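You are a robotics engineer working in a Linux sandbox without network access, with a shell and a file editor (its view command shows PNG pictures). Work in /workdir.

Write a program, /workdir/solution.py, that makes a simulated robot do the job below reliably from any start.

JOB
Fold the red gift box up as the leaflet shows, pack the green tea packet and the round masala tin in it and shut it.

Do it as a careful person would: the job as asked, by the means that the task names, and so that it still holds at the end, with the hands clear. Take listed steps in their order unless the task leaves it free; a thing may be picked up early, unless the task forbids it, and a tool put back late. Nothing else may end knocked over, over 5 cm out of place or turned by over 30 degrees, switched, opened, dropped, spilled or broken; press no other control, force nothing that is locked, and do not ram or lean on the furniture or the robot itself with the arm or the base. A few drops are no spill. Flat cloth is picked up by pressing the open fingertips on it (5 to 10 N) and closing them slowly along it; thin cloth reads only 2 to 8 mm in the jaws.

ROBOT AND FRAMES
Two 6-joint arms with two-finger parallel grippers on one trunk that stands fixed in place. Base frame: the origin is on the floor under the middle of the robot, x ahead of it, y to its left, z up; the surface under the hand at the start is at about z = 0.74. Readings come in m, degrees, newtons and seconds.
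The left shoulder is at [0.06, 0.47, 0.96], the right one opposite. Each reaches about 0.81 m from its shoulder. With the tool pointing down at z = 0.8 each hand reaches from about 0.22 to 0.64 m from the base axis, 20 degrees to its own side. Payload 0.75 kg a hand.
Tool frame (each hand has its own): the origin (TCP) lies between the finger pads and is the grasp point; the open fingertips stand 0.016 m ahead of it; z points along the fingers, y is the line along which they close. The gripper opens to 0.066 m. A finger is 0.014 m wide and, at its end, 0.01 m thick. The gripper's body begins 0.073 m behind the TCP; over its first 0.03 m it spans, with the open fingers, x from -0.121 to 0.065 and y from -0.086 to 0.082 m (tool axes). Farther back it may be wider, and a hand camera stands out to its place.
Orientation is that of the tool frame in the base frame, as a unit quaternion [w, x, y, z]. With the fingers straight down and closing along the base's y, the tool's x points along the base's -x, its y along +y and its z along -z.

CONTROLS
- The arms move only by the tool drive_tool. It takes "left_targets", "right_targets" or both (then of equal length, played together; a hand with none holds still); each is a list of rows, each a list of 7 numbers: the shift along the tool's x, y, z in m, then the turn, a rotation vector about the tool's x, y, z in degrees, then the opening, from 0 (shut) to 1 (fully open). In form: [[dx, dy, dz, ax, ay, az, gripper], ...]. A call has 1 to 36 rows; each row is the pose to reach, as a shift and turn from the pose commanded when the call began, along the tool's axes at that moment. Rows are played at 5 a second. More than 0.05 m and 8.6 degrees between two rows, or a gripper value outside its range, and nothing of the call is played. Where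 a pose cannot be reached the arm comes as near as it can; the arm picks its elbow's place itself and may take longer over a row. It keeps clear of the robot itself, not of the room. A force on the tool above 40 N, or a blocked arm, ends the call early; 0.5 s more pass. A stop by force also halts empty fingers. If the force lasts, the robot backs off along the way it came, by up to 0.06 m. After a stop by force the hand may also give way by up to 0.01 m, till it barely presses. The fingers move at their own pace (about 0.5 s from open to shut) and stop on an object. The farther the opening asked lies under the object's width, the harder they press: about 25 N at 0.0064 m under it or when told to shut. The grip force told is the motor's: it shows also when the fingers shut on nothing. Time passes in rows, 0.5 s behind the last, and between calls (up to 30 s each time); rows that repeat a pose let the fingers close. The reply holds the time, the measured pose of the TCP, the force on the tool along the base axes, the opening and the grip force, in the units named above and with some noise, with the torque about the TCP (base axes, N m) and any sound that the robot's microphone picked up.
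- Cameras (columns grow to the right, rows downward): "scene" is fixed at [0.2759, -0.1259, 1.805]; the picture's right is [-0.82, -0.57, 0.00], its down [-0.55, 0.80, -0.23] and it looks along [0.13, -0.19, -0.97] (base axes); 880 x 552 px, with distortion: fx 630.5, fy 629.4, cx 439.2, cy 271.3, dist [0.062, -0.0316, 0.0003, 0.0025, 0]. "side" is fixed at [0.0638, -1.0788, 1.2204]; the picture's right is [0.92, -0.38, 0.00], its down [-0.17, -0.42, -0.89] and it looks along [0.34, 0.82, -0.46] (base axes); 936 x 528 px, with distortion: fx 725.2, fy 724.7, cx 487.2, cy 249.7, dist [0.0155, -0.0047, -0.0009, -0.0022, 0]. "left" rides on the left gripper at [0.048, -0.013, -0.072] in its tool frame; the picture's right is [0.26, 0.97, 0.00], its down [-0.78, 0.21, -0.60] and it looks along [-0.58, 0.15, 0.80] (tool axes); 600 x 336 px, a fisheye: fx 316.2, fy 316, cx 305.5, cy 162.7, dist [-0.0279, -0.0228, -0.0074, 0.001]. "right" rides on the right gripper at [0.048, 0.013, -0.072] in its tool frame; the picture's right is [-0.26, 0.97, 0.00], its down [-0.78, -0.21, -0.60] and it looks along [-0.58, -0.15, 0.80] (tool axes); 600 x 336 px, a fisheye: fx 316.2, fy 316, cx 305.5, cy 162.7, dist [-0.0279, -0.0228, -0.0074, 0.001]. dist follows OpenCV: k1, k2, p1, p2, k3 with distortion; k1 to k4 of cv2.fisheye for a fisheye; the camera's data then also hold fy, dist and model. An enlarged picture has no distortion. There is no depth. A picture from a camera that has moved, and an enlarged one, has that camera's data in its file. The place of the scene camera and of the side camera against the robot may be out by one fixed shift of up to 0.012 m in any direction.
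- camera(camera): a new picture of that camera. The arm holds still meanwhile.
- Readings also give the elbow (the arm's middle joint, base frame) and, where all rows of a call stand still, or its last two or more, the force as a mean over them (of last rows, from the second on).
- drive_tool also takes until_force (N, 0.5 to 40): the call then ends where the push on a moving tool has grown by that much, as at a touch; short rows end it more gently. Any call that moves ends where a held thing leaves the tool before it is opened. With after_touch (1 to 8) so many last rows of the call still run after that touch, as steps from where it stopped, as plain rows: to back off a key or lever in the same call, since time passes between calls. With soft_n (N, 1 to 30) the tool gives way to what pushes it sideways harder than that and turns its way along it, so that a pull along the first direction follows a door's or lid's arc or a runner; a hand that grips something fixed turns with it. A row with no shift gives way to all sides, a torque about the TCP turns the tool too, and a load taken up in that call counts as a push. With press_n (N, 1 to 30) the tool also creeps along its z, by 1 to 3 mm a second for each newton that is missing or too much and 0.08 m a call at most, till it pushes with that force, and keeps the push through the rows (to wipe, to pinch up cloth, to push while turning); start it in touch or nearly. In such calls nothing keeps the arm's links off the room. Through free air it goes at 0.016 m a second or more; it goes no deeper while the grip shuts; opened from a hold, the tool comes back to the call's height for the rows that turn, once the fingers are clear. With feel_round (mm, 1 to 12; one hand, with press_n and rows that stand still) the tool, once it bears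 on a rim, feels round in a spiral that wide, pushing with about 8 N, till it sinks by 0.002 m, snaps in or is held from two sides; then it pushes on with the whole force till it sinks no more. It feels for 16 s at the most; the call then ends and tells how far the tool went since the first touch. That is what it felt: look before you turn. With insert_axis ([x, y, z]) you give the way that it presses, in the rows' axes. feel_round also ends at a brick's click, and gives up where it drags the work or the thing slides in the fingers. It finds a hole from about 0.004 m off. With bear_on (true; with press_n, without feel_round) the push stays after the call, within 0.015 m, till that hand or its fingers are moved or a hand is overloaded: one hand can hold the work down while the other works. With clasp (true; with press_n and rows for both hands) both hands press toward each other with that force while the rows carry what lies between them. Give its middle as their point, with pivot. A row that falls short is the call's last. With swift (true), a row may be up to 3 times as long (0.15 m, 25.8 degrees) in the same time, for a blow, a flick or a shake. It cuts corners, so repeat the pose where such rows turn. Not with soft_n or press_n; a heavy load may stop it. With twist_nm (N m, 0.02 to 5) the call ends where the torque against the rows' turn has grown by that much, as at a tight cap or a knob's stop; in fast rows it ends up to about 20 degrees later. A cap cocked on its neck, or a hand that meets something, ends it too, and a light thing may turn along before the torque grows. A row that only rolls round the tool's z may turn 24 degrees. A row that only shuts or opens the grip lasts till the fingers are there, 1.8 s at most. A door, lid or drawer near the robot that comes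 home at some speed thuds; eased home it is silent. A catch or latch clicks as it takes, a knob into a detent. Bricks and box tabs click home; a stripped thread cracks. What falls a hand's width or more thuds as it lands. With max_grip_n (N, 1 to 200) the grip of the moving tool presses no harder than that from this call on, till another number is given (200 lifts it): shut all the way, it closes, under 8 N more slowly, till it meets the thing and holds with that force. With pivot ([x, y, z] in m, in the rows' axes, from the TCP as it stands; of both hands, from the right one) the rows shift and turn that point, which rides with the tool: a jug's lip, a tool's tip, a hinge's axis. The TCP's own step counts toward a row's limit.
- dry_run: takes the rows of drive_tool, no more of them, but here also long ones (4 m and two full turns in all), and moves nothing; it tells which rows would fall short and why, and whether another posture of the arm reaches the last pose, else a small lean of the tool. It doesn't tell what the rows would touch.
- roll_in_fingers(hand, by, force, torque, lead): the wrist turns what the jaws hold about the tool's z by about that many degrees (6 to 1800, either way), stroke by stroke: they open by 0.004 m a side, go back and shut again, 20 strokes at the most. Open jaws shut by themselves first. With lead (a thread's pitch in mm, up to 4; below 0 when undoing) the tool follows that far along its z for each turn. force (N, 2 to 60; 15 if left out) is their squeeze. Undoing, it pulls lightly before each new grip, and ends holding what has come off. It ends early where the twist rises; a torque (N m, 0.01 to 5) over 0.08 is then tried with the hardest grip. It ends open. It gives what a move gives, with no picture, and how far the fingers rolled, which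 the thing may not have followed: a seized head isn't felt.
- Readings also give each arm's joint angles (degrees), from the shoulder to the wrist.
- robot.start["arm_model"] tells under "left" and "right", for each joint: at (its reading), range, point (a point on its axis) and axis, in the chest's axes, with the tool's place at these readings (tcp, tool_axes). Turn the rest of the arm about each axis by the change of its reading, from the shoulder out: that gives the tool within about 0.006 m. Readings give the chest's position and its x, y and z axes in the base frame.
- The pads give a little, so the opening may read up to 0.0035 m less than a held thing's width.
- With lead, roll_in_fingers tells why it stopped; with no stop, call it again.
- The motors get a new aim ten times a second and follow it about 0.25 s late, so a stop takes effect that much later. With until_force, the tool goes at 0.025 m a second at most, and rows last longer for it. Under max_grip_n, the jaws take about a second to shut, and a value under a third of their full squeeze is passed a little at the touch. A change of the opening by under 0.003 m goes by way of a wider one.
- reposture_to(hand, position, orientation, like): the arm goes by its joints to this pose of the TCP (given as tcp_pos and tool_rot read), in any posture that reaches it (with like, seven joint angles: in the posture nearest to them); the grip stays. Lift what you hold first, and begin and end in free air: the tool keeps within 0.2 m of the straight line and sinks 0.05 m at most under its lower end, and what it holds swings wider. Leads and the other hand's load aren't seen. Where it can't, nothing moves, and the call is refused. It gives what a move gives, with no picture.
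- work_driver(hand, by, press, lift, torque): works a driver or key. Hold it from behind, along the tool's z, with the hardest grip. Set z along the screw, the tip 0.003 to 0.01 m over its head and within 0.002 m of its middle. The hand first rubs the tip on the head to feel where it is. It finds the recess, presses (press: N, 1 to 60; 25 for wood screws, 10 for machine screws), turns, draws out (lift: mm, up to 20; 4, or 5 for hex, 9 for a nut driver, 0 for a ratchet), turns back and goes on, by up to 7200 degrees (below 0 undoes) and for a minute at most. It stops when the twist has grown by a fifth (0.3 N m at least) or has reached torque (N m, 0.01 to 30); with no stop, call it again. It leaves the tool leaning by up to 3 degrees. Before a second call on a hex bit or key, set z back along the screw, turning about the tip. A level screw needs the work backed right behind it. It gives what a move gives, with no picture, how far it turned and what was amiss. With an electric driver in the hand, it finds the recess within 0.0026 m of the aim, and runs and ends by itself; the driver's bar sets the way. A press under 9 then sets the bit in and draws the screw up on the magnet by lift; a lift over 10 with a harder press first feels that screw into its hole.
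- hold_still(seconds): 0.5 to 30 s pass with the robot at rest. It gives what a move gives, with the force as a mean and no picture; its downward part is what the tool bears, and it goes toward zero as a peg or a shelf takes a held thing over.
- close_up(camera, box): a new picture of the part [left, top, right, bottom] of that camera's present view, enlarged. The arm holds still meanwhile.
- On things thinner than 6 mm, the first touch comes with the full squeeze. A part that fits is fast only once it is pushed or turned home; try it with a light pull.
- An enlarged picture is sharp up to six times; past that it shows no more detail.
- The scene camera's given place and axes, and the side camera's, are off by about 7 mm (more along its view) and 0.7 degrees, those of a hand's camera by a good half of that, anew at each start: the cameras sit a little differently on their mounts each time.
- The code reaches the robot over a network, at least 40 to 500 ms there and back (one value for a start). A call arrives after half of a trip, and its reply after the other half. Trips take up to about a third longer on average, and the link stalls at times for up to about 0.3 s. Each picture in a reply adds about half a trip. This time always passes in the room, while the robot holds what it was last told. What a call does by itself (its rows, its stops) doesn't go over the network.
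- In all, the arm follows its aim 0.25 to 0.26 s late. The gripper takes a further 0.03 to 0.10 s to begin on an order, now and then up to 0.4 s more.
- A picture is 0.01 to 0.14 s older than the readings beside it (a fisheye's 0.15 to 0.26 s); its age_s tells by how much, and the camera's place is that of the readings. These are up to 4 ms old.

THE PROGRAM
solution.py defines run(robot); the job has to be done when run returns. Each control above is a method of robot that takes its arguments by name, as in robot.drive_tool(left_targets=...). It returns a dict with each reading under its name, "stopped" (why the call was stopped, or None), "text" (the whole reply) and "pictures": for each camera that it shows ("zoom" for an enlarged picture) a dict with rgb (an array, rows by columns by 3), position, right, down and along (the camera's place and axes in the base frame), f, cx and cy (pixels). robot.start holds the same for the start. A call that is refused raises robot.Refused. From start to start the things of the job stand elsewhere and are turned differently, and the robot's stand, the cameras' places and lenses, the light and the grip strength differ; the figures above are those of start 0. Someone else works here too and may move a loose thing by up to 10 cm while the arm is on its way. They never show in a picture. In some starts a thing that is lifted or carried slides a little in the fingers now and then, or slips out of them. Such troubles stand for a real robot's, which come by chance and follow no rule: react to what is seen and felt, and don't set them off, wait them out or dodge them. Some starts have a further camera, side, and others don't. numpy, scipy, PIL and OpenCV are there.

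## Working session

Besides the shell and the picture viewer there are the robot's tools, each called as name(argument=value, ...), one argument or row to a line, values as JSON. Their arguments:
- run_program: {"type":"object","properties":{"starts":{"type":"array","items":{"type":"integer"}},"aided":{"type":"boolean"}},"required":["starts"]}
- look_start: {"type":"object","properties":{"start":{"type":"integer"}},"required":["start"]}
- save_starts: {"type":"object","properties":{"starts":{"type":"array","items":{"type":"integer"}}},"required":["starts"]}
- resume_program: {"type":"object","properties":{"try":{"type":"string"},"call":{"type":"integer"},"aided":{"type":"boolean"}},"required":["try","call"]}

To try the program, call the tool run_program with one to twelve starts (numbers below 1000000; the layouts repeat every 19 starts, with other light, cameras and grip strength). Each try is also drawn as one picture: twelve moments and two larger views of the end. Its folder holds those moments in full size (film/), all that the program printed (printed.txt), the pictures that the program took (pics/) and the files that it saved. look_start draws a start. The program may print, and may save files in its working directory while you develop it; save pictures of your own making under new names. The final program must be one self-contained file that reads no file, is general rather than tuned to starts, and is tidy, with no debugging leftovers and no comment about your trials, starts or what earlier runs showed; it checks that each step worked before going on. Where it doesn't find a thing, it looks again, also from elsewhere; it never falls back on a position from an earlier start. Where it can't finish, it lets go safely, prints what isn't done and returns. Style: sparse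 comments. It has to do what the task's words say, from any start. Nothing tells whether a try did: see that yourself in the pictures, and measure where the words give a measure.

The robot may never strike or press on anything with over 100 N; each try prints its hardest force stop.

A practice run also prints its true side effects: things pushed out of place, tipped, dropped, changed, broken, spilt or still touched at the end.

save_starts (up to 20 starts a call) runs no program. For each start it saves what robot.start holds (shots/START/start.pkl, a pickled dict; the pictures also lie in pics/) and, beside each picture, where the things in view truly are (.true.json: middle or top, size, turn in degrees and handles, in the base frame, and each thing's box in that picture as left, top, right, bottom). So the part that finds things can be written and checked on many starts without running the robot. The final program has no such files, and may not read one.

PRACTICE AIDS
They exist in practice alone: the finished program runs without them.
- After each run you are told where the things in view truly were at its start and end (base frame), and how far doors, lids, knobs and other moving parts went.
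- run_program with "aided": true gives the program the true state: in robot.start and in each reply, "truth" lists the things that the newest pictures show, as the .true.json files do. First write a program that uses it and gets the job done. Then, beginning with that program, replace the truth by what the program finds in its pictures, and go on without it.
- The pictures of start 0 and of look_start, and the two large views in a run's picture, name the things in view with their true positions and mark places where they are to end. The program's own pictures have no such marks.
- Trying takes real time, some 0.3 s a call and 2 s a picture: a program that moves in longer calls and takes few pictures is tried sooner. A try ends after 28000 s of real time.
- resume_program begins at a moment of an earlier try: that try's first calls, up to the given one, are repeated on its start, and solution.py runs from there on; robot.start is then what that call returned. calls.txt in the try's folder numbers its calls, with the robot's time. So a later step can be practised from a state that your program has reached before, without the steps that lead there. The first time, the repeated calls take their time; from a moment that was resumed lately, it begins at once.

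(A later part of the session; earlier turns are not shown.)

```bash
cd /workdir; cat src/h_job.py
```

```text
WORK = V(0.39, -0.14)


def side_options(s, outers, bends, share):
    return [{("outer", s): outer, ("rim", s): share * bend, ("inner", s): (1 - share) * bend} for outer in outers for bend in bends]


def side_team(s, ears, roll, holder):
    paths = [inner_flap(s).path(), back_ear_path(s), front_ear_path(s)] * ears + [raise_side_path(s, 0, 17), roll_side_path(s)] * roll
    return [("right", [path]) for path in paths] + [("left", [holder(-s)])]


class Job(Worker):
    """Each step tells True if its work is done; else it makes one move toward that and looks at the outcome."""

    def get_ready(self, hand):
        if hand in self.calibrated:
            return True
        if self.room.board is None:
            view = self.eyes.view("scene", self.eyes.scene)
            self.room.board = find_board(view, red_middle(view))
            for name, arm in self.arm.items():
                self.body.repose(name, arm.aim)
        self.calibrate(hand)

    def clear_place(self):
        for name in THINGS:
            if name not in self.room.things and not self.carrying:
                self.find_thing(name)
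        near = [name for name, at in self.room.things.items() if np.linalg.norm(at[:2] - WORK) < 0.225]
        if not near and not self.carrying:
            return True
        self.set_aside(near[0] if near else None)

    def lift_flap(self, flaps, angle, top, hold=0):
        flap, = self.reach("right", Flap.path, [(flap,) for flap in flaps])
        arm, length, flat = self.arm["right"], flap.length, angle < 4
        inset, lean, push = min(9, (66 - length * cosd(angle)) / 2 + 1), -2 if flat else -0.5, 19
        self.go("right", [flap.pose(inset, lean, 66, up=9)], 0.02)
        self.body.settle("right")
        self.go("right", [flap.pose(inset, lean, 66, n, up) for n, up in ((0, 2), (push / 3, 0.5), (push, 0), (push, 0))], 0.004)
        # The tool rocks till the pinning finger bears most of a load that the squeeze can't make slip.
        for k in range(10):
            pinned = k > 0 and arm.torque @ place(self.at)[1] @ flap.axis < -0.05
            if pinned and arm.force[2] > 19:
                break
            lean, push = lean + 0.25 * (not pinned), min(push + 0.7 * (22 - arm.force[2]) * (k > 0), 34)
            self.go("right", [flap.pose(inset, lean, 66, push)])
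        self.go("right", [flap.pose(inset, lean, 66, push, 0, length * cosd(angle) + inset - 10)] * 6, limit=9)
        inset = np.clip(1000 * arm.width + 1.5 - length * cosd(angle), 0, 14)

        def edge(a):
            return V(inset + 10 + length * cosd(a), length * sind(a) - 1)

        up, rows = edge(angle) @ (-sind(lean), cosd(lean)), []
        for e in map(edge, np.arange(angle, top, 1.35 if flat else 2.4)):
            lean, width = np.degrees(np.arctan2(e[1], e[0]) - np.arcsin(up / np.linalg.norm(e))), np.sqrt(e @ e - up * up) - 10
            rows.append(flap.pose(inset, lean, width, push, 0, max(width - 11, 0)))
            if lean > flap.lean:
                break
        self.go("right", rows)
        if hold:
            self.wait(hold)
        free = [flap.pose(inset, lean, *w) for w in ((width, 5), (width / 2 + 33, 5), (66, 5), (66, 0, 5), (66, 0, 10))]
        self.go("right", free + [backed(free[-1], 20), backed(free[-1], 40)], limit=200)

    def raise_front(self):
        angle = self.angle("front")
        if angle > 81:
            return True
        ways = [(x, sign, angle) for x in (40, -40) for sign in (1, -1)]
        needs = [[front_wall_path(*way[:2], max(angle, 32)) for way in ways]] + [[flap.path() for flap in front_flaps()]] * bool(angle < 26)
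        self.bring([[("right", paths) for paths in needs]], (0.37, -0.11, -125))
        if angle < 26:
            self.lift_flap(front_flaps(), angle, 48 if angle < 8 else 80, 1)
            self.expect({"front": angle + 15}, between("front", 0, 60))
        else:
            path = self.enter("right", front_wall_path, *ways)
            self.expect({"front": 86}, between("front", 0, 100))
            self.go("right", path["shut"] + path["bend"], 0.008)
            self.wait(5)
            self.go("right", path["ease"] + path["leave"], 0.02)
        self.look(focus=(0, -40, 20))

    def raise_back(self):
        """The back wall has no free edge, so one of its ears is lifted and used as a handle."""
        wall = self.angle("back")
        if wall > 80:
            return True
        ears = {s: self.angle(("back ear", s)) for s in (1, -1)}
        sides = [s for s in ears if ears[s] > 10 and wall < 20] or list(ears)
        teams = [[("right", [back_wall_path(s, wall, max(ears[s], 32 * (wall < 20)))])]
                 + [("right", [flap.path() for flap in ear_flaps(s)])] * bool(wall < 20 and ears[s] < 26) for s in sides]
        s = sides[self.bring(teams, (0.35, -0.15, -104))]
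        ear = "back ear", s
        if wall < 20 and ears[s] < 26:
            self.lift_flap(ear_flaps(s), ears[s], 30 if ears[s] < 5 else 70)
            self.expect({ear: ears[s] + 15}, between(ear, 0, 60))
        else:
            path = self.enter("right", back_wall_path, (s, wall, ears[s]))
            self.expect({"back": 85, ear: 0}, between("back", 0, 100, 2), between(ear, -24, 60, 4))
            self.go("right", path["shut"], 0.004)
            self.body.move(turn=5, right=self.world(path["bend"]))
            self.wait(6)
            self.go("right", path["ease"] + path["leave"])
        self.look(focus=(60 * s, 50, 30))

    def bend(self, s):
        return self.angle(("rim", s)) + self.angle(("inner", s))

    def to_side(self, s, ears=True):
        """Side 1 gets its ears first and is rolled last; the left hand holds the box from the other side."""
        holder = pin_path if self.angle(("outer", -s)) < 10 else clamp_path
        self.bring([side_team(s, ears, s < 0 or not ears, holder)], (0.37, -0.14, -98) if s > 0 else (0.39, -0.14, 85))
        return holder

    def crease_side(self, s):
        bend = self.bend(s)
        if bend > 13:
            return True
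        self.let_go()
        self.to_side(s)
        self.lift_flap([inner_flap(s)], bend, 44 if bend < 4 else 70, hold=2)
        self.expect({("rim", s): 4, ("inner", s): 12}, side_options(s, [0], range(0, 49, 3), 0.28))
        self.look(focus=(150 * s, 0, 10))

    def fold_ear(self, wall, s):
        ear = wall + " ear", s
        if self.angle(ear) > 79:
            return True
        self.hold("left", self.to_side(s), (-s,))
        path = self.enter("right", *((back_ear_path, (s,)) if wall == "back" else (front_ear_path, (s, self.angle(ear) - 4))), step=0.015)
        self.expect({ear: 87}, between(wall, 68, 100, 2), between(ear, -9, 111))
        self.go("right", path.get("shut", []) + path["bend"], 0.008)
        self.wait(5)
        self.go("right", path["ease"] + path["leave"], 0.015)
        self.look(focus=(70 * s, 0, 30))

    def roll_side(self, s):
        outer, bend = self.angle(("outer", s)), self.bend(s)
        if outer > 85 and bend > 165:
            return True
        self.hold("left", self.to_side(s, ears=False), (-s,))
        options = side_options(s, range(0, 101, 8), range(15, 160, 12), 0.5) + side_options(s, (87, 90, 93), [180], 0.5)
        if bend < 55:
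            path = self.enter("right", raise_side_path, (s, outer, bend))
            self.body.settle("right")
            self.expect({("outer", s): 51, ("rim", s): 42, ("inner", s): 32}, options)
            self.go("right", path["raise"], 0.006)
            self.wait(2)
            self.go("right", path["ease"], 0.015)
            self.go("right", path["crease"], 0.006)
            self.go("right", path["leave"], 0.012)
        else:
            path, top = self.enter("right", roll_side_path, (s,)), press_side_path(s)
            self.expect({(name, s): 90 for name in ("outer", "rim", "inner", "front ear", "back ear")}, options)
            self.go("right", path["roll"], 0.006)
            self.go("right", path["squeeze"], limit=22)
            self.go("right", path["leave"] + top["enter"][:1] * 3 + top["enter"][1:], 0.02, 200)
            self.body.settle("right", tol=0.001)
            self.go("right", top["press"], 0.003)
            self.go("right", top["leave"], 0.012)
        self.look(focus=(85 * s, 0, 40))

    def grasps(self, name, leans):
        """Per hand that reaches the thing, its best way to pick it up: (hand, turn, lean, flip), the best first."""
        found, points = [], np.vstack([self.box_points()[::2], self.room.thing_points(name)])
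        for hand in HANDS:
            ways = [(min(margin, 14) - 0.2 * abs(lean - leans[0]) - 4 * flip + 9 * (hand in self.calibrated), hand, turn, lean, flip)
                    for lean in leans for turn in range(0, 360, 30 if name == TIN else 180)
                    for flip, margin in enumerate(self.room.margin(hand, pick_path(name, turn, lean), self.room.things[name][None], points=points)[0]) if margin > 1]
            found += [max(ways)] if ways else []
        return [way[1:] for way in sorted(found, reverse=True)]

    def has(self, hand, name):
        return abs(1000 * self.arm[hand].width - (54.5 if name == TIN else 50.5)) < 5

    def pick(self, name, hand, turn, lean, flip):
        path, near = pick_path(name, turn, lean), self.room.things[name]
        self.travel_to(hand, path["enter"][0], flip, near)
        self.wait()
        at, score = find_thing(self.eyes.view(hand), name, near, 42)
        at[2] = near[2] + (at[2] - near[2] + 90) % 180 - 90 if name == TEA else near[2]
        if score < 0.4:
            return self.find_thing(name)
        self.room.things[name] = at
        if distance(at, near) > 20:
            return
        self.go(hand, path["enter"][:2], 0.02, at=at)
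        self.body.settle(hand, tol=0.001)
        self.go(hand, path["enter"][2:] * 2, 0.008, at=at)
        self.go(hand, opened(path["enter"][-1], 30, *[0] * 6), limit=16, at=at)
        del self.room.things[name]
        self.carrying[hand] = name, turn, lean
        self.go(hand, [opened(point, 0)[0] for point in path["leave"]], 0.015, at=at)
        self.check_load()

    def check_load(self):
        for hand, (name, _, _) in list(self.carrying.items()):
            if not self.has(hand, name):
                del self.carrying[hand]
                raise Trouble("the %s is not in the hand" % name)

    def set_down(self, hand, path, at=None):
        above, near, end = path["enter"]
        self.go(hand, opened(above, 0) + opened(near, 0), 0.012, at=at)
        self.body.settle(hand, tol=0.001)
        self.go(hand, opened(end, 0, 0), 0.005, at=at)
        del self.carrying[hand]
        self.go(hand, [end] * 4 + path["leave"], 0.012, 200, at)

    def get_at(self, name):
        """Rakes a thing in that lies too far out, or else slides the box away from it."""
        at, points = self.room.things[name], np.vstack([self.box_points()[::2], self.room.thing_points(name)])
        hand = min(HANDS, key=lambda hand: np.linalg.norm((at - self.arm[hand].shoulder)[:2]))
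        out = (at - self.arm[hand].shoulder)[:2]
        for aside in (0, 20, -20, 40, -40) if np.linalg.norm(out) > 0.57 else ():
            ground = V(*at[:2], np.degrees(np.arctan2(out[1], out[0])) + aside)
            length = np.clip(1000 * (np.linalg.norm(out) - 0.55) / cosd(aside), 35, 110)
            extent, end = to_local(ground, thing_corners(name, at))[:, 0].max(), to_world(ground, -length * X)
            for path in (rake_path(extent, length, lean) for lean in (30, 40, 50)):
                if self.room.off_board(end) < -28 and self.room.margin(hand, path, ground[None], points=points)[0, 0] > 1:
                    self.travel_to(hand, path["enter"][0], False, ground)
                    self.body.settle(hand, tol=0.0015)
                    self.go(hand, path["enter"] + path["pull"] + path["leave"], 0.008, at=ground)
                    return self.find_thing(name)
        slide = self.plan([[]], self.at + 0.15 * unit((self.at - at) * (1, 1, 0)))[1]
        if slide is None:
            raise Trouble("no hand reaches the %s" % name)
        self.slide(*slide)

    def set_aside(self, name):
        """Lays the thing, or the one in a hand, on a free part of the board from where it can be packed."""
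        if not self.carrying:
            grasps = self.grasps(name, (15, 0, 30, 40))
            if not grasps:
                return self.get_at(name)
            self.pick(name, *grasps[0])
        for hand, (name, turn, lean) in list(self.carrying.items()):
            grid = np.stack(np.meshgrid(np.arange(-375, 376, 30), np.arange(-165, 166, 33), 0), -1).reshape(-1, 3)
            spots, points = to_world(self.room.board, grid)[:, :2], np.vstack([self.box_points()[::3], self.room.thing_points()])
            free = cKDTree(points[:, :2]).query(spots)[0]
            sight = np.linspace(np.insert(spots, 2, BOARD_Z, 1), self.eyes.pose("scene")[0], 40, axis=1)[:, 1:]
            spots = np.array([(*spot, yaw) for spot in spots[(free > 0.072) & (self.room.open_air(sight) > 20)] for yaw in range(0, 360, 30)])
            path, flip = pick_path(name, turn, lean), int(self.arm[hand].aim[4] < 0)
            margin = self.room.margin(hand, path, spots, points=points)[:, flip]
            box_at_work = [(*(WORK + 0.13 * V(cosd(a), sind(a))), z) for a in range(0, 360, 30) for z in (0.8, 0.89, 0.97)]
            points = np.vstack([box_at_work, self.room.thing_points()])
            later = np.max([self.room.margin(hand, pick_path(name, t, LEAN[name]), spots, points=points).max(-1) for t in (0, 180)], 0)
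            margin = np.minimum(margin, later)
            if margin.max() < 2:
                raise Trouble("there is no free place for the %s" % name)
            spot = spots[(np.minimum(margin, 10) + 120 * np.minimum(np.linalg.norm(spots[:, :2] - WORK, axis=1), 0.42) - 99 * (margin < 2)).argmax()]
            self.travel_to(hand, path["enter"][0], flip, spot)
            self.check_load()
            self.set_down(hand, path, spot)
            self.room.things[name] = spot
            self.park(hand)
            self.check_things()

    def find_packed(self, name, views, near):
        at, score = max((find_thing(view, name, self.in_world(near), 54, 2) for view in views), key=lambda found: found[1])
        if score > 0.35 and (np.abs(self.in_box(at)[:2]) < (62, 36)).all():
            self.packed[name] = self.in_box(at)
        else:
            self.packed.pop(name, None)

    def pack(self, name):
        if name in self.packed:
            return True
        self.let_go()
        s = -1 if TIN in self.packed and self.packed[TIN][0] < 0 else 1
        middle = berth(name, s)

        def team(hand):
            return [(hand, [path]) for path in [pack_path(name, middle)] + [nudge_path(s, *middle[:2])] * (name == TIN)]

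        if self.carrying and team_margin(self.room, team(*self.carrying), self.at[None], self.angles)[0] < 0:
            return self.set_aside(name)
        if not self.carrying:
            if name not in self.room.things:
                self.find_thing(name)
                if (np.abs(self.in_box(self.room.things[name])[:2]) < (62, 36)).all():
                    self.packed[name] = self.in_box(self.room.things.pop(name))
                    return None
            hands = [grasp[0] for grasp in self.grasps(name, [LEAN[name]])]
            if not hands:
                return self.set_aside(name)
            hand = hands[self.bring([team(hand) for hand in hands])]
            self.park(partner(hand))
            for grasp in self.grasps(name, [LEAN[name]]):
                if grasp[0] == hand:
                    self.pick(name, *grasp)
        for hand in list(self.carrying):
            self.reach(hand, pack_path, [(name, middle)])
            self.check_load()
            at, score = find_thing(self.eyes.view(hand), name, self.in_world(middle), 18, 88)
            slip = (self.in_box(at) - middle)[:2] * (score > 0.4)
            self.set_down(hand, pack_path(name, middle[:2] - slip * (0, 1)))
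            self.find_packed(name, self.look(hand, (0, 0, 0)), middle)

    def make_room(self):
        """Pushes the tin to one side of the box, so that the packet can lie beside it."""
        if TEA in self.packed or TIN not in self.packed or abs(self.packed[TIN][0]) > 35:
            return True
        x, y, _ = self.packed[TIN]
        variant = -1 if x < 0 else 1, x, np.clip(y, -10, 18)
        hand = HANDS[self.bring([[(hand, [nudge_path(*variant)])] for hand in HANDS])]
        self.park(partner(hand))
        path = self.enter(hand, nudge_path, variant)
        self.go(hand, path["push"], 0.004)
        self.go(hand, path["leave"], 0.012)
        self.find_packed(TIN, self.look(hand, (0, 0, 0)), V(40 * variant[0], y, 0))

    def fold_wing(self, s):
        wing = "wing", s
        if self.angle(wing) > 85:
            return True

        def sweep():
            return wing_path(s, lid_offset(self.angles, 112))

        hand = HANDS[self.bring([[(hand, [sweep()]), (partner(hand), [clamp_path(-s)])] for hand in HANDS])]
        self.park(hand)
        self.hold(partner(hand), clamp_path, (-s,))
        path = self.enter(hand, sweep, step=0.015)
        self.expect({wing: 91}, between(wing, -9, 120))
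        self.go(hand, path["bend"], 0.008)
        self.wait(5)
        self.go(hand, path["ease"] + path["leave"], 0.012)
        self.let_go()
        self.look(hand, (40 * s, 40, 100))

    def lid_paths(self, *makes):
        return [[("right", [make(sign, self.angle("back"), self.angle("lid")) for sign in (1, -1)]) for make in makes]]

    def on_lid(self, make):
        return self.enter("right", lambda sign: make(sign, self.angle("back"), self.angle("lid"), self.angle("tuck")), (1,), (-1,))

    def fold_tuck(self):
        if self.angle("tuck") > 38:
            return True
        self.park("left")
        self.bring(self.lid_paths(tuck_path, shut_path), (0.41, -0.14, -88))
        path = self.on_lid(tuck_path)
        self.expect({"tuck": 47}, between("tuck", -6, 90))
        self.go("right", path["shut"] + path["bend"])
        self.wait(4)
        self.go("right", path["ease"] + path["leave"])
        self.look(focus=(0, 30, 110))

    def shut_lid(self):
        if self.angle("back") + self.angle("lid") > 176:
            return True
        self.bring(self.lid_paths(shut_path), (0.41, -0.14, -88))
        path = self.on_lid(shut_path)
        self.expect({"lid": 90, "tuck": 90, "back": 90}, between("lid", -9, 96), between("tuck", 30, 130, 5))
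        self.go("right", path["fold"], 0.005)
        self.body.settle("right", tol=0.0015)
        self.go("right", path["carry"], 0.012)
        self.go("right", path["press"], 0.012)
        self.wait(4)
        self.go("right", path["leave"], 0.01)
        self.look(focus=(0, 0, 50))

    def hands_off(self):
        for hand in sorted(set(HANDS) - set(self.carrying), key=lambda hand: hand in self.holding):
            try:
                self.let_go() if hand in self.holding else self.withdraw(hand)
            except (Trouble, self.robot.Refused):
                self.holding.pop(hand, None)

    def achieve(self, step, *args, moves=10):
        """Repeats a step till its work is done. After trouble the hands let go and the box is looked at anew."""
        lost, reason = False, "it didn't come out right"
        for _ in range(moves):
            try:
                if lost and self.calibrated:
                    self.look("left" if "right" in self.carrying else "right")
                    self.check_load()
                lost = False
                if step(*args):
                    return
            except (Trouble, self.robot.Refused) as trouble:
                lost, reason = True, str(trouble)
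                self.hands_off()
        raise Trouble(reason)

    def steps(self):
        return [
            ("finding the box and the things", self.get_ready, "right"),
            ("clearing a place", self.clear_place),
            ("laying the blank in reach", self.get_ready, "left"),
            ("the front wall", self.raise_front),
            ("the back wall", self.raise_back),
            *[step for s in (1, -1) for step in (("creasing a side", self.crease_side, s), ("a back ear", self.fold_ear, "back", s), ("a front ear", self.fold_ear, "front", s))],
            ("the left side wall", self.roll_side, -1),
            ("the right side wall", self.roll_side, 1),
            ("packing the tin", self.pack, TIN),
            ("making room for the tea", self.make_room),
            ("packing the tea", self.pack, TEA),
            ("the left wing", self.fold_wing, -1),
            ("the right wing", self.fold_wing, 1),
            ("the tuck flap", self.fold_tuck),
            ("shutting the lid", self.shut_lid),
        ]

    def finish(self):
        self.hands_off()
        for move in [lambda: self.set_aside(None)] * bool(self.carrying) + [lambda: self.park("left"), lambda: self.park("right")]:
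            try:
                move()
            except (Trouble, self.robot.Refused) as trouble:
                print("While clearing away:", trouble)

    def work(self, first=0):
        steps = self.steps()
        for k, (_, step, *args) in list(enumerate(steps))[first:]:
            try:
                self.achieve(step, *args)
            except Trouble as trouble:
                print("Stopped: %s. Not done: %s." % (trouble, ", ".join(dict.fromkeys(step[0] for step in steps[k:]))))
                break
        self.finish()
```

```bash
cd /workdir; cat src/a_motion.py src/g_worker.py
```

```text
import heapq
import re

import cv2
import numpy as np
from scipy.optimize import least_squares
from scipy.spatial import ConvexHull, cKDTree
from scipy.spatial.transform import Rotation as Rot

X, Y, Z = np.eye(3)
DOWN = np.diag([-1.0, 1.0, -1.0])
HANDS = ("left", "right")
JOINTS = [0, 1, 3, 4, 5, 6]
BOARD_Z = 0.746
TIP = 0.016
OPEN = 0.066
CROOK = np.arctan2(0.0596, 0.3)
STIFF = np.array([50.0, 280.0, 240.0, 30.0, 40.0, 12.0])
PLAY = np.radians([0.3, 0.23, 0.3, 0.19, 0.15, 0.28])
LOADED_PLAY = np.radians([0, 0.055, 0.03, 0, 0, 0])
SAG = np.radians([0, 0.13, 0.13, 0.67, 0.33, 0])


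class Trouble(Exception):
    pass


def unit(v):
    v = np.asarray(v, float)
    return v / np.linalg.norm(v)


def spin(axis, angle):
    x, y, z = axis
    K = np.array([[0, -z, y], [z, 0, -x], [-y, x, 0]])
    return np.eye(3) + np.sin(angle) * K + (1 - np.cos(angle)) * K @ K


def rot(axis, degrees):
    return spin(unit(axis), np.radians(degrees))


def exp(v):
    n = np.linalg.norm(v)
    return spin(np.asarray(v) / n, n) if n > 1e-12 else np.eye(3)


def log(R):
    v = np.array([R[2, 1] - R[1, 2], R[0, 2] - R[2, 0], R[1, 0] - R[0, 1]]) / 2
    s, c = np.linalg.norm(v), (np.trace(R) - 1) / 2
    if c < -0.9:
        return Rot.from_matrix(R).as_rotvec()
    return v * (np.arctan2(s, c) / s) if s > 1e-12 else v


def frame(z, y):
    z = unit(z)
    y = unit(np.asarray(y, float) - z * (np.asarray(y, float) @ z))
    return np.c_[np.cross(y, z), y, z]


def about(axis, angle):
    c, s = np.cos(angle), np.sin(angle)
    i, j = (axis + 1) % 3, (axis + 2) % 3
    R = np.zeros(np.shape(angle) + (3, 3))
    R[..., axis, axis], R[..., i, i], R[..., j, j], R[..., j, i], R[..., i, j] = 1, c, c, s, -s
    return R


def wrap(angle):
    return (angle + np.pi) % (2 * np.pi) - np.pi


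class Arm:
    """Kinematics of one arm. Poses are those of the point between the fingertips."""

    def __init__(self, start, hand):
        m = start["arm_model"][hand]
        self.hand = hand
        P = np.array(m["point"])[JOINTS] @ np.array(start["chest axes"]) + start["chest position"]
        self.shoulder = P[1]
        self.upper, self.fore = np.linalg.norm(P[2] - P[1]), np.linalg.norm(P[4] - P[2])
        self.reach = np.linalg.norm(np.array(m["tcp"]) - m["point"][5]) + TIP
        self.sign = np.where([1, 0, 0, 1, 0, 1], np.sign(m["axis"][0][2]), 1)
        self.limits = np.radians(m["range"])[JOINTS] + np.radians([1.0, -1.0])
        self.offset = np.zeros(6)
        self.bias = np.zeros(6)
        self.read(start)
        self.sync()
        self.grip = self.width

    def links(self, q):
        """The tool's place and turn, and each joint's place and axis, for any number of postures."""
        R, p, P, A = np.eye(3), self.shoulder + 0 * q[..., :3], [], []
        bones = (0 * Z, self.upper * (np.sin(CROOK) * X + np.cos(CROOK) * Z), self.fore * Z, 0 * Z, 0 * Z, self.reach * Z)
        for i, (axis, bone) in enumerate(zip((2, 1, 1, 2, 1, 2), bones)):
            R = R @ about(axis, q[..., i])
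            P.append(p)
            A.append(R[..., axis])
            p = p + R @ bone
        return p, R, np.stack(P, -2), np.stack(A, -2)

    def fk(self, q):
        return self.links(q)[:2]

    def ik(self, p, R, flip=False):
        """Joint angles for any number of poses, and how far each lies inside the arm's range (radians)."""
        w = p - self.reach * R[..., 2] - self.shoulder
        r, a, b = np.hypot(w[..., 0], w[..., 1]), self.upper, self.fore
        c = (r * r + w[..., 2] ** 2 - a * a - b * b) / (2 * a * b)
        bend = np.arccos(np.clip(c, -1, 1))
        yaw = np.arctan2(w[..., 1], w[..., 0])
        lift = np.arctan2(r, w[..., 2]) - np.arctan2(b * np.sin(bend), a + b * np.cos(bend))
        M = about(1, -lift - bend) @ about(2, -yaw) @ R
        s = np.where(flip, -1, 1)
        q = np.stack([yaw, lift - CROOK, bend + CROOK, np.arctan2(s * M[..., 1, 2], s * M[..., 0, 2]),
                      s * np.arccos(np.clip(M[..., 2, 2], -1, 1)), np.arctan2(s * M[..., 2, 1], -s * M[..., 2, 0])], -1)
        room = np.minimum(q - self.offset - self.limits[:, 0], self.limits[:, 1] - q + self.offset).min(-1)
        return q, np.minimum(room, (0.97 - c) * 2)

    def nearest(self, p, R, q):
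        both, room = self.ik(np.array([p, p]), np.array([R, R]), np.array([False, True]))
        k = np.abs(both - q).sum(1).argmin()
        return both[k], room[k]

    def read(self, reply):
        h = self.hand
        w, x, y, z = reply[h + "_tool_rot"]
        R = Rot.from_quat([x, y, z, w]).as_matrix()
        self.told = (np.array(reply[h + "_tcp_pos"]) + TIP * R[:, 2], R)
        q = np.radians(reply[h + "_joint angles"])[JOINTS] * self.sign
        fine = self.nearest(*self.told, q)[0]
        self.q = fine if np.abs(fine - q).max() < 0.02 else q
        self.width = reply[h + "_grip_width"]
        self.force, self.torque = np.array(reply[h + "_ft_force"]), np.array(reply[h + "_wrist_torque"])

    def sync(self, cmd=None):
        self.cmd = cmd or self.told
        self.aim = self.q + self.offset
        self.way = np.zeros(6)
        self.push = np.zeros(3)

    def pose(self):
        return self.fk(self.q + self.offset)

    def goal(self):
        return self.fk(self.aim)

    def plan(self, points, step, turn):
        """Joint rows along straight lines through (place, orientation, opening, push) points."""
        (p0, R0), g0, f0, q, rows = self.goal(), self.grip, self.push, self.aim, []
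        for point in points:
            p, R, g, f = (*point, None, None, None)[:4]
            f = f0 if f is None else np.asarray(f, float)
            p = p0 if p is None else np.asarray(p, float)
            R = R0 if R is None else R
            g = g0 if g is None else g
            r = log(R0.T @ R)
            n = int(np.ceil(max(np.linalg.norm(p - p0) / step, np.degrees(np.linalg.norm(r)) / turn, 1) - 1e-3))
            for t in np.arange(1, n + 1) / n:
                last, (q, room) = q, self.nearest(p0 + (p - p0) * t, R0 @ exp(r * t), q)
                if room < -0.01 or np.abs(q - last).max() > 1:
                    raise Trouble("the %s hand can't reach %s" % (self.hand, np.round(p0 + (p - p0) * t, 3)))
                rows.append((q, g0 + (g - g0) * t, f0 + (f - f0) * t))
            p0, R0, g0, f0 = p, R, g, f
        return rows

    def lead(self, q):
        """The command that brings the joints to q against their friction."""
        self.way = np.clip(self.way + (q - self.aim) / np.radians(0.04), -1, 1)
        self.aim = q
        p, R, P, axes = self.links(q)
        give = np.cross(axes, p - P) @ self.push / STIFF
        masses = (((P[1] + P[2]) / 2, 2), (P[2] + 0.55 * (P[4] - P[2]), 4), (P[4] + R @ [-0.012, 0, 0.075], 6))
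        load = sum(-9.81 * np.cross(axes, c - P)[:, 2] * (np.arange(6) < n) for c, n in masses)
        return self.fk(q - self.offset + self.bias + (PLAY + LOADED_PLAY * np.abs(load)) * self.way - SAG * load + give)


class Body:
    def __init__(self, robot):
        self.robot = robot
        self.arm = {h: Arm(robot.start, h) for h in HANDS}
        self.reply, self.clicks = robot.start, 0

    def move(self, step=0.035, turn=6.5, limit=None, **points):
        return self.play({h: self.arm[h].plan(p, step, turn) for h, p in points.items()}, limit)

    def commands(self, rows):
        """The poses to command for joint rows of one hand or both, in steps that the robot takes."""
        last = {h: (*self.arm[h].cmd, self.arm[h].grip) for h in rows}
        for i in range(max(map(len, rows.values()))):
            new, n = {}, 1
            for h in rows:
                arm = self.arm[h]
                q, grip, arm.push = rows[h][min(i, len(rows[h]) - 1)]
                # The jaws make a change of under 3 mm by way of a wider opening.
                if abs(grip - arm.grip) > 0.0031:
                    arm.grip = grip if grip > 0.0031 else 0.0
                p, R = arm.lead(q)
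                turn = log(last[h][1].T @ R)
                new[h] = p, turn
                n = max(n, np.linalg.norm(p - last[h][0]) / 0.045, np.degrees(np.linalg.norm(turn)) / 8.2)
            n = int(np.ceil(n))
            for t in np.arange(1, n + 1) / n:
                row = {h: (last[h][0] + (p - last[h][0]) * t, last[h][1] @ exp(turn * t), self.arm[h].grip) for h, (p, turn) in new.items()}
                yield row
            last = row

    def send(self, todo, limit):
        """Plays as many commands as fit in one call, and tells how many."""
        args, base = {h + "_targets": [] for h in todo[0]}, {h: self.arm[h].cmd for h in todo[0]}
        for n, row in enumerate(todo[:36], 1):
            for h, (p, R, grip) in row.items():
                p0, R0 = base[h]
                self.arm[h].cmd = p, R
                shift = R0.T @ (p - TIP * R[:, 2] - p0 + TIP * R0[:, 2])
                args[h + "_targets"].append([*map(float, shift), *map(float, np.degrees(log(R0.T @ R))), float(np.clip(grip / OPEN, 0, 1))])
            if max(np.linalg.norm(targets[-1][3:6]) for targets in args.values()) > 100:
                break
        self.take(self.robot.drive_tool(**args, **({"max_grip_n": limit} if limit else {})))
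        return n

    def play(self, rows, limit=None):
        todo = list(self.commands(rows))
        while todo:
            others = {h: (*arm.cmd, arm.grip) for h, arm in self.arm.items() if h not in rows}
            n, stop = self.send(todo, limit), self.reply["stopped"]
            short = [h for h in rows if h + " hand out of reach" in self.reply["text"]]
            if stop:
                for arm in self.arm.values():
                    arm.cmd = arm.told
                if others:
                    self.send([others], None)
            if stop and "left the tool" in stop:
                n = int(re.search(r"row (\d+)", stop).group(1))
                todo = todo[min(n, len(todo) - 1):]
                continue
            if stop or short:
                for h in rows:
                    self.arm[h].sync()
                raise Trouble("a hand was stopped" if stop else "a hand fell short of its aim")
            todo = todo[n:]

    def repose(self, hand, q):
        arm = self.arm[hand]
        p, R = arm.fk(q - arm.offset)
        x, y, z, w = Rot.from_matrix(R).as_quat()
        like = np.insert(np.degrees((q - arm.offset) * arm.sign), 2, 0)
        self.take(self.robot.reposture_to(hand=hand, position=(p - TIP * R[:, 2]).tolist(), orientation=[w, x, y, z], like=like.tolist()))
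        arm.sync((p, R))
        arm.aim = q

    def take(self, reply):
        self.reply = reply
        self.clicks += bool(re.search(r"heard:.*click", reply["text"]))
        for arm in self.arm.values():
            arm.read(reply)

    def settle(self, *hands, tol=0.0008, tries=3):
        """Work the last millimetres off; only for hands that are in free air."""
        for _ in range(tries):
            rows = {}
            for h in hands:
                arm = self.arm[h]
                (p, R), (a, A) = arm.pose(), arm.goal()
                if np.linalg.norm(p - a) < tol and np.linalg.norm(log(R @ A.T)) < tol / 0.15:
                    continue
                e = arm.aim - arm.q - arm.offset
                big = np.abs(e) > np.radians(0.03)
                onward = big & (e * arm.way > 0) & (np.abs(arm.way) > 0.9)
                arm.bias = np.clip(arm.bias + np.where(onward, e, 0), -0.03, 0.03)
                arm.way = np.where(big, np.sign(e), arm.way)
                rows[h] = [(arm.aim, arm.grip, arm.push)]
            if not rows:
                break
            self.play(rows)


def partner(hand):
    return HANDS[hand == "left"]


def between(name, low, high, step=3):
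    return [{name: angle} for angle in np.arange(low, high + 0.1, step)]


def thing_corners(name, at, height=0):
    outline = np.array(THINGS[name]) * 1.1
    return to_world(at, np.vstack([np.insert(outline, 2, height + z, 1) for z in (0, 17)]))


class Worker:
    """Moves the hands about the box and keeps track of it."""

    def __init__(self, robot):
        self.robot, self.body = robot, Body(robot)
        self.arm, self.eyes = self.body.arm, Eyes(robot, self.body)
        self.room = Room(self.arm)
        self.at, self.angles, self.unsure = None, {}, []
        self.holding, self.carrying, self.packed, self.calibrated = {}, {}, {}, set()

    def angle(self, name):
        return self.angles.get(name, 0)

    def expect(self, angles, *unsure):
        """The angles that the next move should leave, and the options among which the next look is to choose."""
        self.angles.update(angles)
        self.unsure += unsure

    def wait(self, seconds=0.5):
        self.body.take(self.robot.hold_still(seconds=seconds))

    def world(self, points, at=None):
        origin, B = place(self.at if at is None else at)
        return [(origin + B @ p / 1000, B @ R, None if g is None else g / 1000, -n * Z if np.isscalar(n) else B @ n) for p, R, g, n in points]

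    def go(self, hand, points, step=0.035, limit=None, at=None):
        self.body.move(step=step, limit=limit, **{hand: self.world(points, at)})

    def together(self, paths, leg, step, limit=None):
        self.body.move(step=step, limit=limit, **{hand: self.world(path[leg]) for hand, path in paths.items()})

    def box_points(self):
        return to_world(self.at, dots(self.angles))

    def obstacles(self, hand):
        other = self.arm[partner(hand)]
        p, R, joints, _ = other.links(other.aim)
        blocks = gripper(other.width * 1000)
        points = [p + np.r_[corners(blocks), blocks.mean(1)] @ R.T / 1000, np.linspace(joints[2], joints[4], 8) - 0.03 * Z, self.room.thing_points()]
        return np.vstack(points + ([] if self.at is None else [self.box_points()]))

    def travel(self, hand, goal, opening=None):
        arm, load = self.arm[hand], hand in self.carrying
        blocks = gripper(1000 * max(opening or 0, arm.width), load)
        nodes, rows = self.room.route(hand, goal, blocks, self.obstacles(hand)), []
        arm.bias = 0.3 * arm.bias
        for a, b in zip(nodes, nodes[1:]):
            if a[4] * b[4] < 0:
                if rows:
                    self.body.play({hand: rows})
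                self.body.repose(hand, b)
                rows = []
                continue
            p, R = arm.fk(np.linspace(a, b, 21))
            turn = np.degrees(np.arccos(np.clip(((R[1:] * R[:-1]).sum((1, 2)) - 1) / 2, -1, 1)))
            n = int(20 * max(np.linalg.norm(np.diff(p, axis=0), axis=1).max() / 0.04, turn.max() / 7.5) * (1.3 if load else 1)) + 1
            rows += [(q, arm.grip, 0 * Z) for q in np.linspace(a, b, n + 1)[1:]]
        rows.append((goal, arm.grip, 0 * Z))
        if opening is not None and not load:
            rows[len(rows) // 2:] = [(q, opening, push) for q, _, push in rows[len(rows) // 2:]]
        self.body.play({hand: rows}, None if load else 200)

    def travel_to(self, hand, point, flip, at=None):
        p, R, opening, _ = self.world([point], at)[0]
        self.travel(hand, self.arm[hand].ik(p, R, flip)[0], opening)

    def park(self, hand):
        arm = self.arm[hand]
        p = V(0.3, 0.42 if hand == "left" else -0.47, 1.0)
        q = arm.ik(p, rot(Z, 40 if hand == "left" else -40) @ DOWN, False)[0]
        if np.abs(q - arm.aim).max() > 0.1:
            self.travel(hand, q)

    def withdraw(self, hand):
        """Opens the hand where it is and draws it back."""
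        arm = self.arm[hand]
        p, R = arm.pose()
        if self.room.clearance(arm, arm.aim, gripper(1000 * arm.width), self.obstacles(hand))[0] > 25 and p[2] > BOARD_Z + 0.04:
            return
        opening = min(max(arm.width + 0.008, 0.024), OPEN)
        self.body.play({hand: [(arm.q + arm.offset, arm.grip, 0 * Z)] * 2})
        self.body.move(step=0.012, limit=200, **{hand: [(p + 0.002 * Z, R, g) for g in (opening / 2 + arm.width / 2, opening, opening)]})
        for away in (Z - R[:, 2], -R[:, 2], Z):
            try:
                return self.body.move(step=0.015, **{hand: [(p + 0.07 * unit(away), R)]})
            except Trouble:
                continue

    def postures(self, hand, targets, far):
        """Of random postures that aim the hand's camera at the targets from these distances, the clear ones."""
        arm, rng = self.arm[hand], np.random.default_rng(len(far))
        roll, bearing, tilt, flip = rng.random((4, len(far)))
        R = about(2, 2 * np.pi * bearing) @ about(1, np.radians(58) * tilt) @ about(2, 2 * np.pi * roll) @ DOWN
        eye = self.eyes.mount[hand][0]
        ray = R @ unit(-eye * (0.8, 1, 1))
        p = targets - ray * far[:, None] - R @ eye
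        q, room = arm.ik(p, R, flip < 0.25)
        ok = np.flatnonzero((room > 0.1) & (np.abs(q[:, 4]) > 0.35) & (p[:, 2] > 0.82) & (ray[:, 2] < -0.5))[:350]
        gap, outline = self.room.clearance(arm, q[ok], gripper(66), self.obstacles(hand)[::3])
        ok = ok[(gap > 38) & (outline[..., 2].min(-1) > 0.8)]
        return q[ok], far[ok]

    def viewpoints(self, hand, count):
        """A tour of postures, as unlike as can be, from which the hand's camera sees the blank."""
        arm, (far, aside) = self.arm[hand], np.random.default_rng(0).random((2, 3000))
        targets = to_world(self.at, V(0, 60, 0)) + aside[:, None] * 0.1 * unit((arm.shoulder - place(self.at)[0]) * (1, 1, 0))
        q, far = self.postures(hand, targets, 0.2 + 0.25 * far ** 2)
        q, chosen = q[far <= np.percentile(far, 55)] if len(q) > 40 else q, [arm.aim]
        for k in range(min(count, len(q))):
            unlike = np.linalg.norm((q[:, None] - chosen) * (3, 3, 3, 1, 1.5, 0.7), axis=-1).min(1)
            chosen.append(q[(unlike * ((q[:, 4] < 0) == (hand == "right" and k >= count - 2))).argmax()])
        tour = [chosen.pop(0)]
        while chosen:
            tour.append(chosen.pop(np.argmin([np.abs(c - tour[-1]).max() + 9 * (c[4] * tour[-1][4] < 0) for c in chosen])))
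        return tour[1:]

    def lookout(self, hand, focus, elsewhere):
        """A posture from which the hand's camera sees this point of the box and that leaves the scene camera its view."""
        arm, target = self.arm[hand], to_world(self.at, V(*focus))
        q, far = self.postures(hand, target, np.linspace(0.21, 0.42, 2500 + elsewhere)[np.random.default_rng(0).permutation(2500)])
        if not len(q):
            return arm.aim
        p, R, joints, _ = arm.links(q)
        eye, scene = to_local(self.at, p + R @ self.eyes.mount[hand][0]) - focus, self.eyes.pose("scene")[0]
        blocks = gripper(66)
        body = np.concatenate([p[:, None] + np.r_[corners(blocks), blocks.mean(1)] @ np.swapaxes(R, 1, 2) / 1000,
                               np.linspace(joints[:, 2], joints[:, 4], 12, axis=1)], 1)

        def shadow(points):
            return ((points - scene) / (points - scene)[..., 2:])[..., :2]

        hidden = (cKDTree(shadow(self.box_points())).query(shadow(body), distance_upper_bound=0.02)[0] < 1).mean(1)
        way = np.abs((q - arm.aim) * (2, 2, 2, 1, 1, 1)).max(1) + 2 * (q[:, 4] * arm.aim[4] < 0)
        bearing = eye / np.linalg.norm(eye, axis=1)[:, None]
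        behind = np.maximum(bearing[:, 1] + 0.25, 0) * (self.angle("back") > 45)
        cost = 2.5 * hidden + 6 * far + 3 * behind + 3 * np.abs(bearing[:, 2] - 0.78) + (-0.3 if elsewhere else 0.35) * way
        return q[cost.argmin()]

    def views(self, *hands, whole=False):
        self.wait()
        things = [thing_corners(name, at) for name, at in self.room.things.items()]
        things += [thing_corners(name, self.in_world(at), 2) for name, at in self.packed.items()]
        for hand in self.carrying:
            p, R = self.arm[hand].pose()
            things.append(p + corners(gripper(64, True)[-1:]) @ R.T / 1000)
        scene = self.eyes.view("scene", things=things) if whole else self.eyes.zoom(self.box_points(), things)
        return [scene] + [self.eyes.view(hand, things=things) for hand in hands]

    def in_world(self, local):
        return V(*to_world(self.at, V(*local[:2], 0))[0, :2], self.at[2] + local[2])

    def in_box(self, at):
        return V(*to_local(self.at, place(at)[0])[0, :2], at[2] - self.at[2])

    def believe(self, fit):
        self.at, self.angles, self.unsure = fit.at, fit.angles, []

    def look(self, hand="right", focus=(0, 0, 30)):
        """Finds the box's place and angles anew: near where it was, else all round, else from elsewhere."""
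        for tries in range(4):
            if tries == 2 and partner(hand) not in self.holding:
                self.park(partner(hand))
            self.travel(hand, self.lookout(hand, focus, tries // 2))
            unsure = self.unsure + [between("lid", self.angle("lid") - 10, self.angle("lid") + 10, 2)] * bool(self.angle("back") > 20)
            views = self.views(hand)
            fit = Fit(views, self.at, self.angles)
            fit.track(unsure, 35)
            if fit.holds():
                self.believe(fit)
                return views
            fit = Fit(self.views(whole=True) + views[1:], self.at, self.angles)
            fit.track(unsure, 130)
            if fit.holds():
                self.at = fit.at
        raise Trouble("the box doesn't look as it should")

    def glance(self, hand):
        """A last look from where the hand stands, before it touches the box."""
        views = self.views(hand)
        fit = Fit(views, self.at, self.angles)
        fit.refine({name: 1.5 for name in self.angles}, (10, 7, 5, 3.5, 2.5, 2), slack=3)
        if not fit.holds(25):
            raise Trouble("the box has moved")
        self.believe(fit)
        return views

    def reach(self, hand, make, variants=((),)):
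        """Takes the hand to the start of the best of the paths make(*variant), and gives that variant."""
        margins = np.array([self.room.margin(hand, make(*variant), self.at[None], tall_points(self.angles))[0] for variant in variants])
        merit = np.minimum(margins, 12) - 0.2 * np.arange(len(variants))[:, None] - 2.0 * ((self.arm[hand].aim[4] < 0) != V(0, 1))
        k, flip = np.unravel_index((merit - 99 * (margins < 0)).argmax(), merit.shape)
        if margins[k, flip] < -1:
            raise Trouble("the %s hand doesn't reach the box" % hand)
        self.travel_to(hand, key_poses(make(*variants[k]))[0], flip)
        self.glance(hand)
        self.go(hand, key_poses(make(*variants[k]))[:1])
        self.body.settle(hand, tol=0.0012)
        return variants[k]

    def enter(self, hand, make, *variants, step=0.012):
        """Reaches the best path, follows it to the box, and gives the path."""
        path = make(*self.reach(hand, make, variants or ((),)))
        self.go(hand, path["enter"][1:], step)
        return path

    def hold(self, hand, make, *variants):
        if hand not in self.holding:
            path = self.enter(hand, make, *variants)
            self.body.settle(hand, tol=0.0015, tries=1 + (make is pin_path))
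            self.holding[hand] = self.world(path["leave"])
            self.go(hand, path["hold"], 0.004)

    def let_go(self):
        for hand in list(self.holding):
            self.body.move(step=0.015, **{hand: self.holding.pop(hand)})
            self.park(hand)

    def slide(self, grips, way):
        paths = {hand: handle_path(handle) for hand, (handle, _) in grips.items()}
        for hand, (_, flip) in grips.items():
            self.travel_to(hand, paths[hand]["enter"][0], flip)
        self.glance(hand)
        way = way + (self.at - way[0]) * np.linspace(1, 0, len(way))[:, None]
        self.together(paths, "enter", 0.012)
        self.body.settle(*paths, tol=0.0015, tries=1)
        self.together(paths, "hold", 0.004, 15)
        count = int(distance(way[1:], way[:-1]).sum() / (13 if has_handle(self.angles) else 7)) + 2
        rows = np.array([np.interp(np.linspace(0, 1, count), np.linspace(0, 1, len(way)), column) for column in way.T]).T
        moves = {}
        for name, path in paths.items():
            points = [self.world([raised(path["hold"][-1], 2) if has_handle(self.angles) else path["hold"][-1]], at)[0] for at in rows]
            # A pressed blank drags on the board, and the arm must lead by that force.
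            moves[name] = [(*b[:3], b[3] - 0.3 * b[3][2] * (b[0] - a[0]) / (np.linalg.norm(b[0] - a[0]) + 1e-4)) for a, b in zip(points, points[1:])]
        try:
            self.body.move(**{name: points + points[-1:] for name, points in moves.items()})
        finally:
            p, R = self.arm[hand].pose()
            self.at = rows[1 + np.argmin([np.linalg.norm(point[0] - p) + 0.1 * np.linalg.norm(point[1] - R) for point in moves[hand]])]
        self.together(paths, "leave", 0.015, 200)
        if "left" in grips:
            self.park("left")
        self.look()

    def plan(self, teams, near):
        self.check_things()
        return plan_station(self.room, self.at, self.angles, teams, near)

    def bring(self, teams, near=None):
        """Slides the box to where one of the teams of hands can do its work, and tells which."""
        for slides in range(5):
            margins = [team_margin(self.room, team, self.at[None], self.angles)[0] for team in teams]
            if max(margins) > (0.5 if slides or self.holding else 3) and self.room.standing(self.at[None], self.angles, 12)[0] > -15:
                return int(np.argmax(margins))
            if self.holding:
                self.let_go()
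                self.look()
            team, slide = self.plan(teams, near)
            if slide is None:
                return team
            self.slide(*slide)
        raise Trouble("the box doesn't stay where it is slid")

    def find_blank(self):
        self.wait()
        view = self.eyes.view("scene")
        fit = Fit([view], red_middle(view) * (1, 1, 0), {})
        fit.search(130, 180, 13)
        fit.search(15, 6, 5)
        fit.refine({})
        if not fit.holds(100):
            raise Trouble("the flat box is not in sight")
        self.believe(fit)
        return view

    def find_thing(self, name):
        """Looks all over the board and round it, first by the scene camera and then by the hands' cameras."""
        self.room.things.pop(name, None)
        for camera in ("scene", *HANDS):
            for hand in set(HANDS) - set(self.holding):
                self.park(hand)
            self.wait()
            view = self.eyes.view(camera)
            for _ in range(3 if camera == "scene" else 1):
                at, score = find_thing(view, name, self.room.board, 480)
                view.hide(thing_corners(name, at))
                if camera == "scene":
                    at, score = find_thing(self.eyes.zoom(to_world(at, V((-60, -60, 17), (60, 60, 17)))), name, at, 24)
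                if score > 0.45:
                    self.room.things[name] = at
                    return
        raise Trouble("the %s is not in sight" % name)

    def check_things(self):
        """Sees whether the loose things still lie where they did."""
        view = self.eyes.view("scene") if self.room.things else None
        for name, near in list(self.room.things.items()):
            at, score = find_thing(view, name, near, 120)
            if score > 0.4:
                self.room.things[name] = at
            elif view.sample(view.free, to_world(near, V(0, 0, 17)))[0] > 0.5:
                self.find_thing(name)

    def calibrate(self, hand):
        """Learns the hand's joint offsets and its camera's place from views of the flat blank."""
        eyes = self.eyes
        self.park(partner(hand))
        self.park(hand)
        self.find_blank()
        first, good = len(eyes.sightings), 0
        eyes.places.append(self.at)
        eyes.sight("scene", eyes.zoom(self.box_points()))
        for q in self.viewpoints(hand, 15 if hand == "right" else 11):
            self.travel(hand, q, OPEN)
            self.wait()
            if eyes.sight(hand, eyes.view(hand)):
                good += 1
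                if good in (1, 3):
                    eyes.adjust()
        eyes.adjust()
        self.park(hand)
        view = self.find_blank()
        if good < 5 or distance(self.at, eyes.places[-1]) > 5:
            del eyes.sightings[first:]
            eyes.adjust()
        else:
            self.calibrated.add(hand)
        self.room.board = find_board(view, self.room.board)
```

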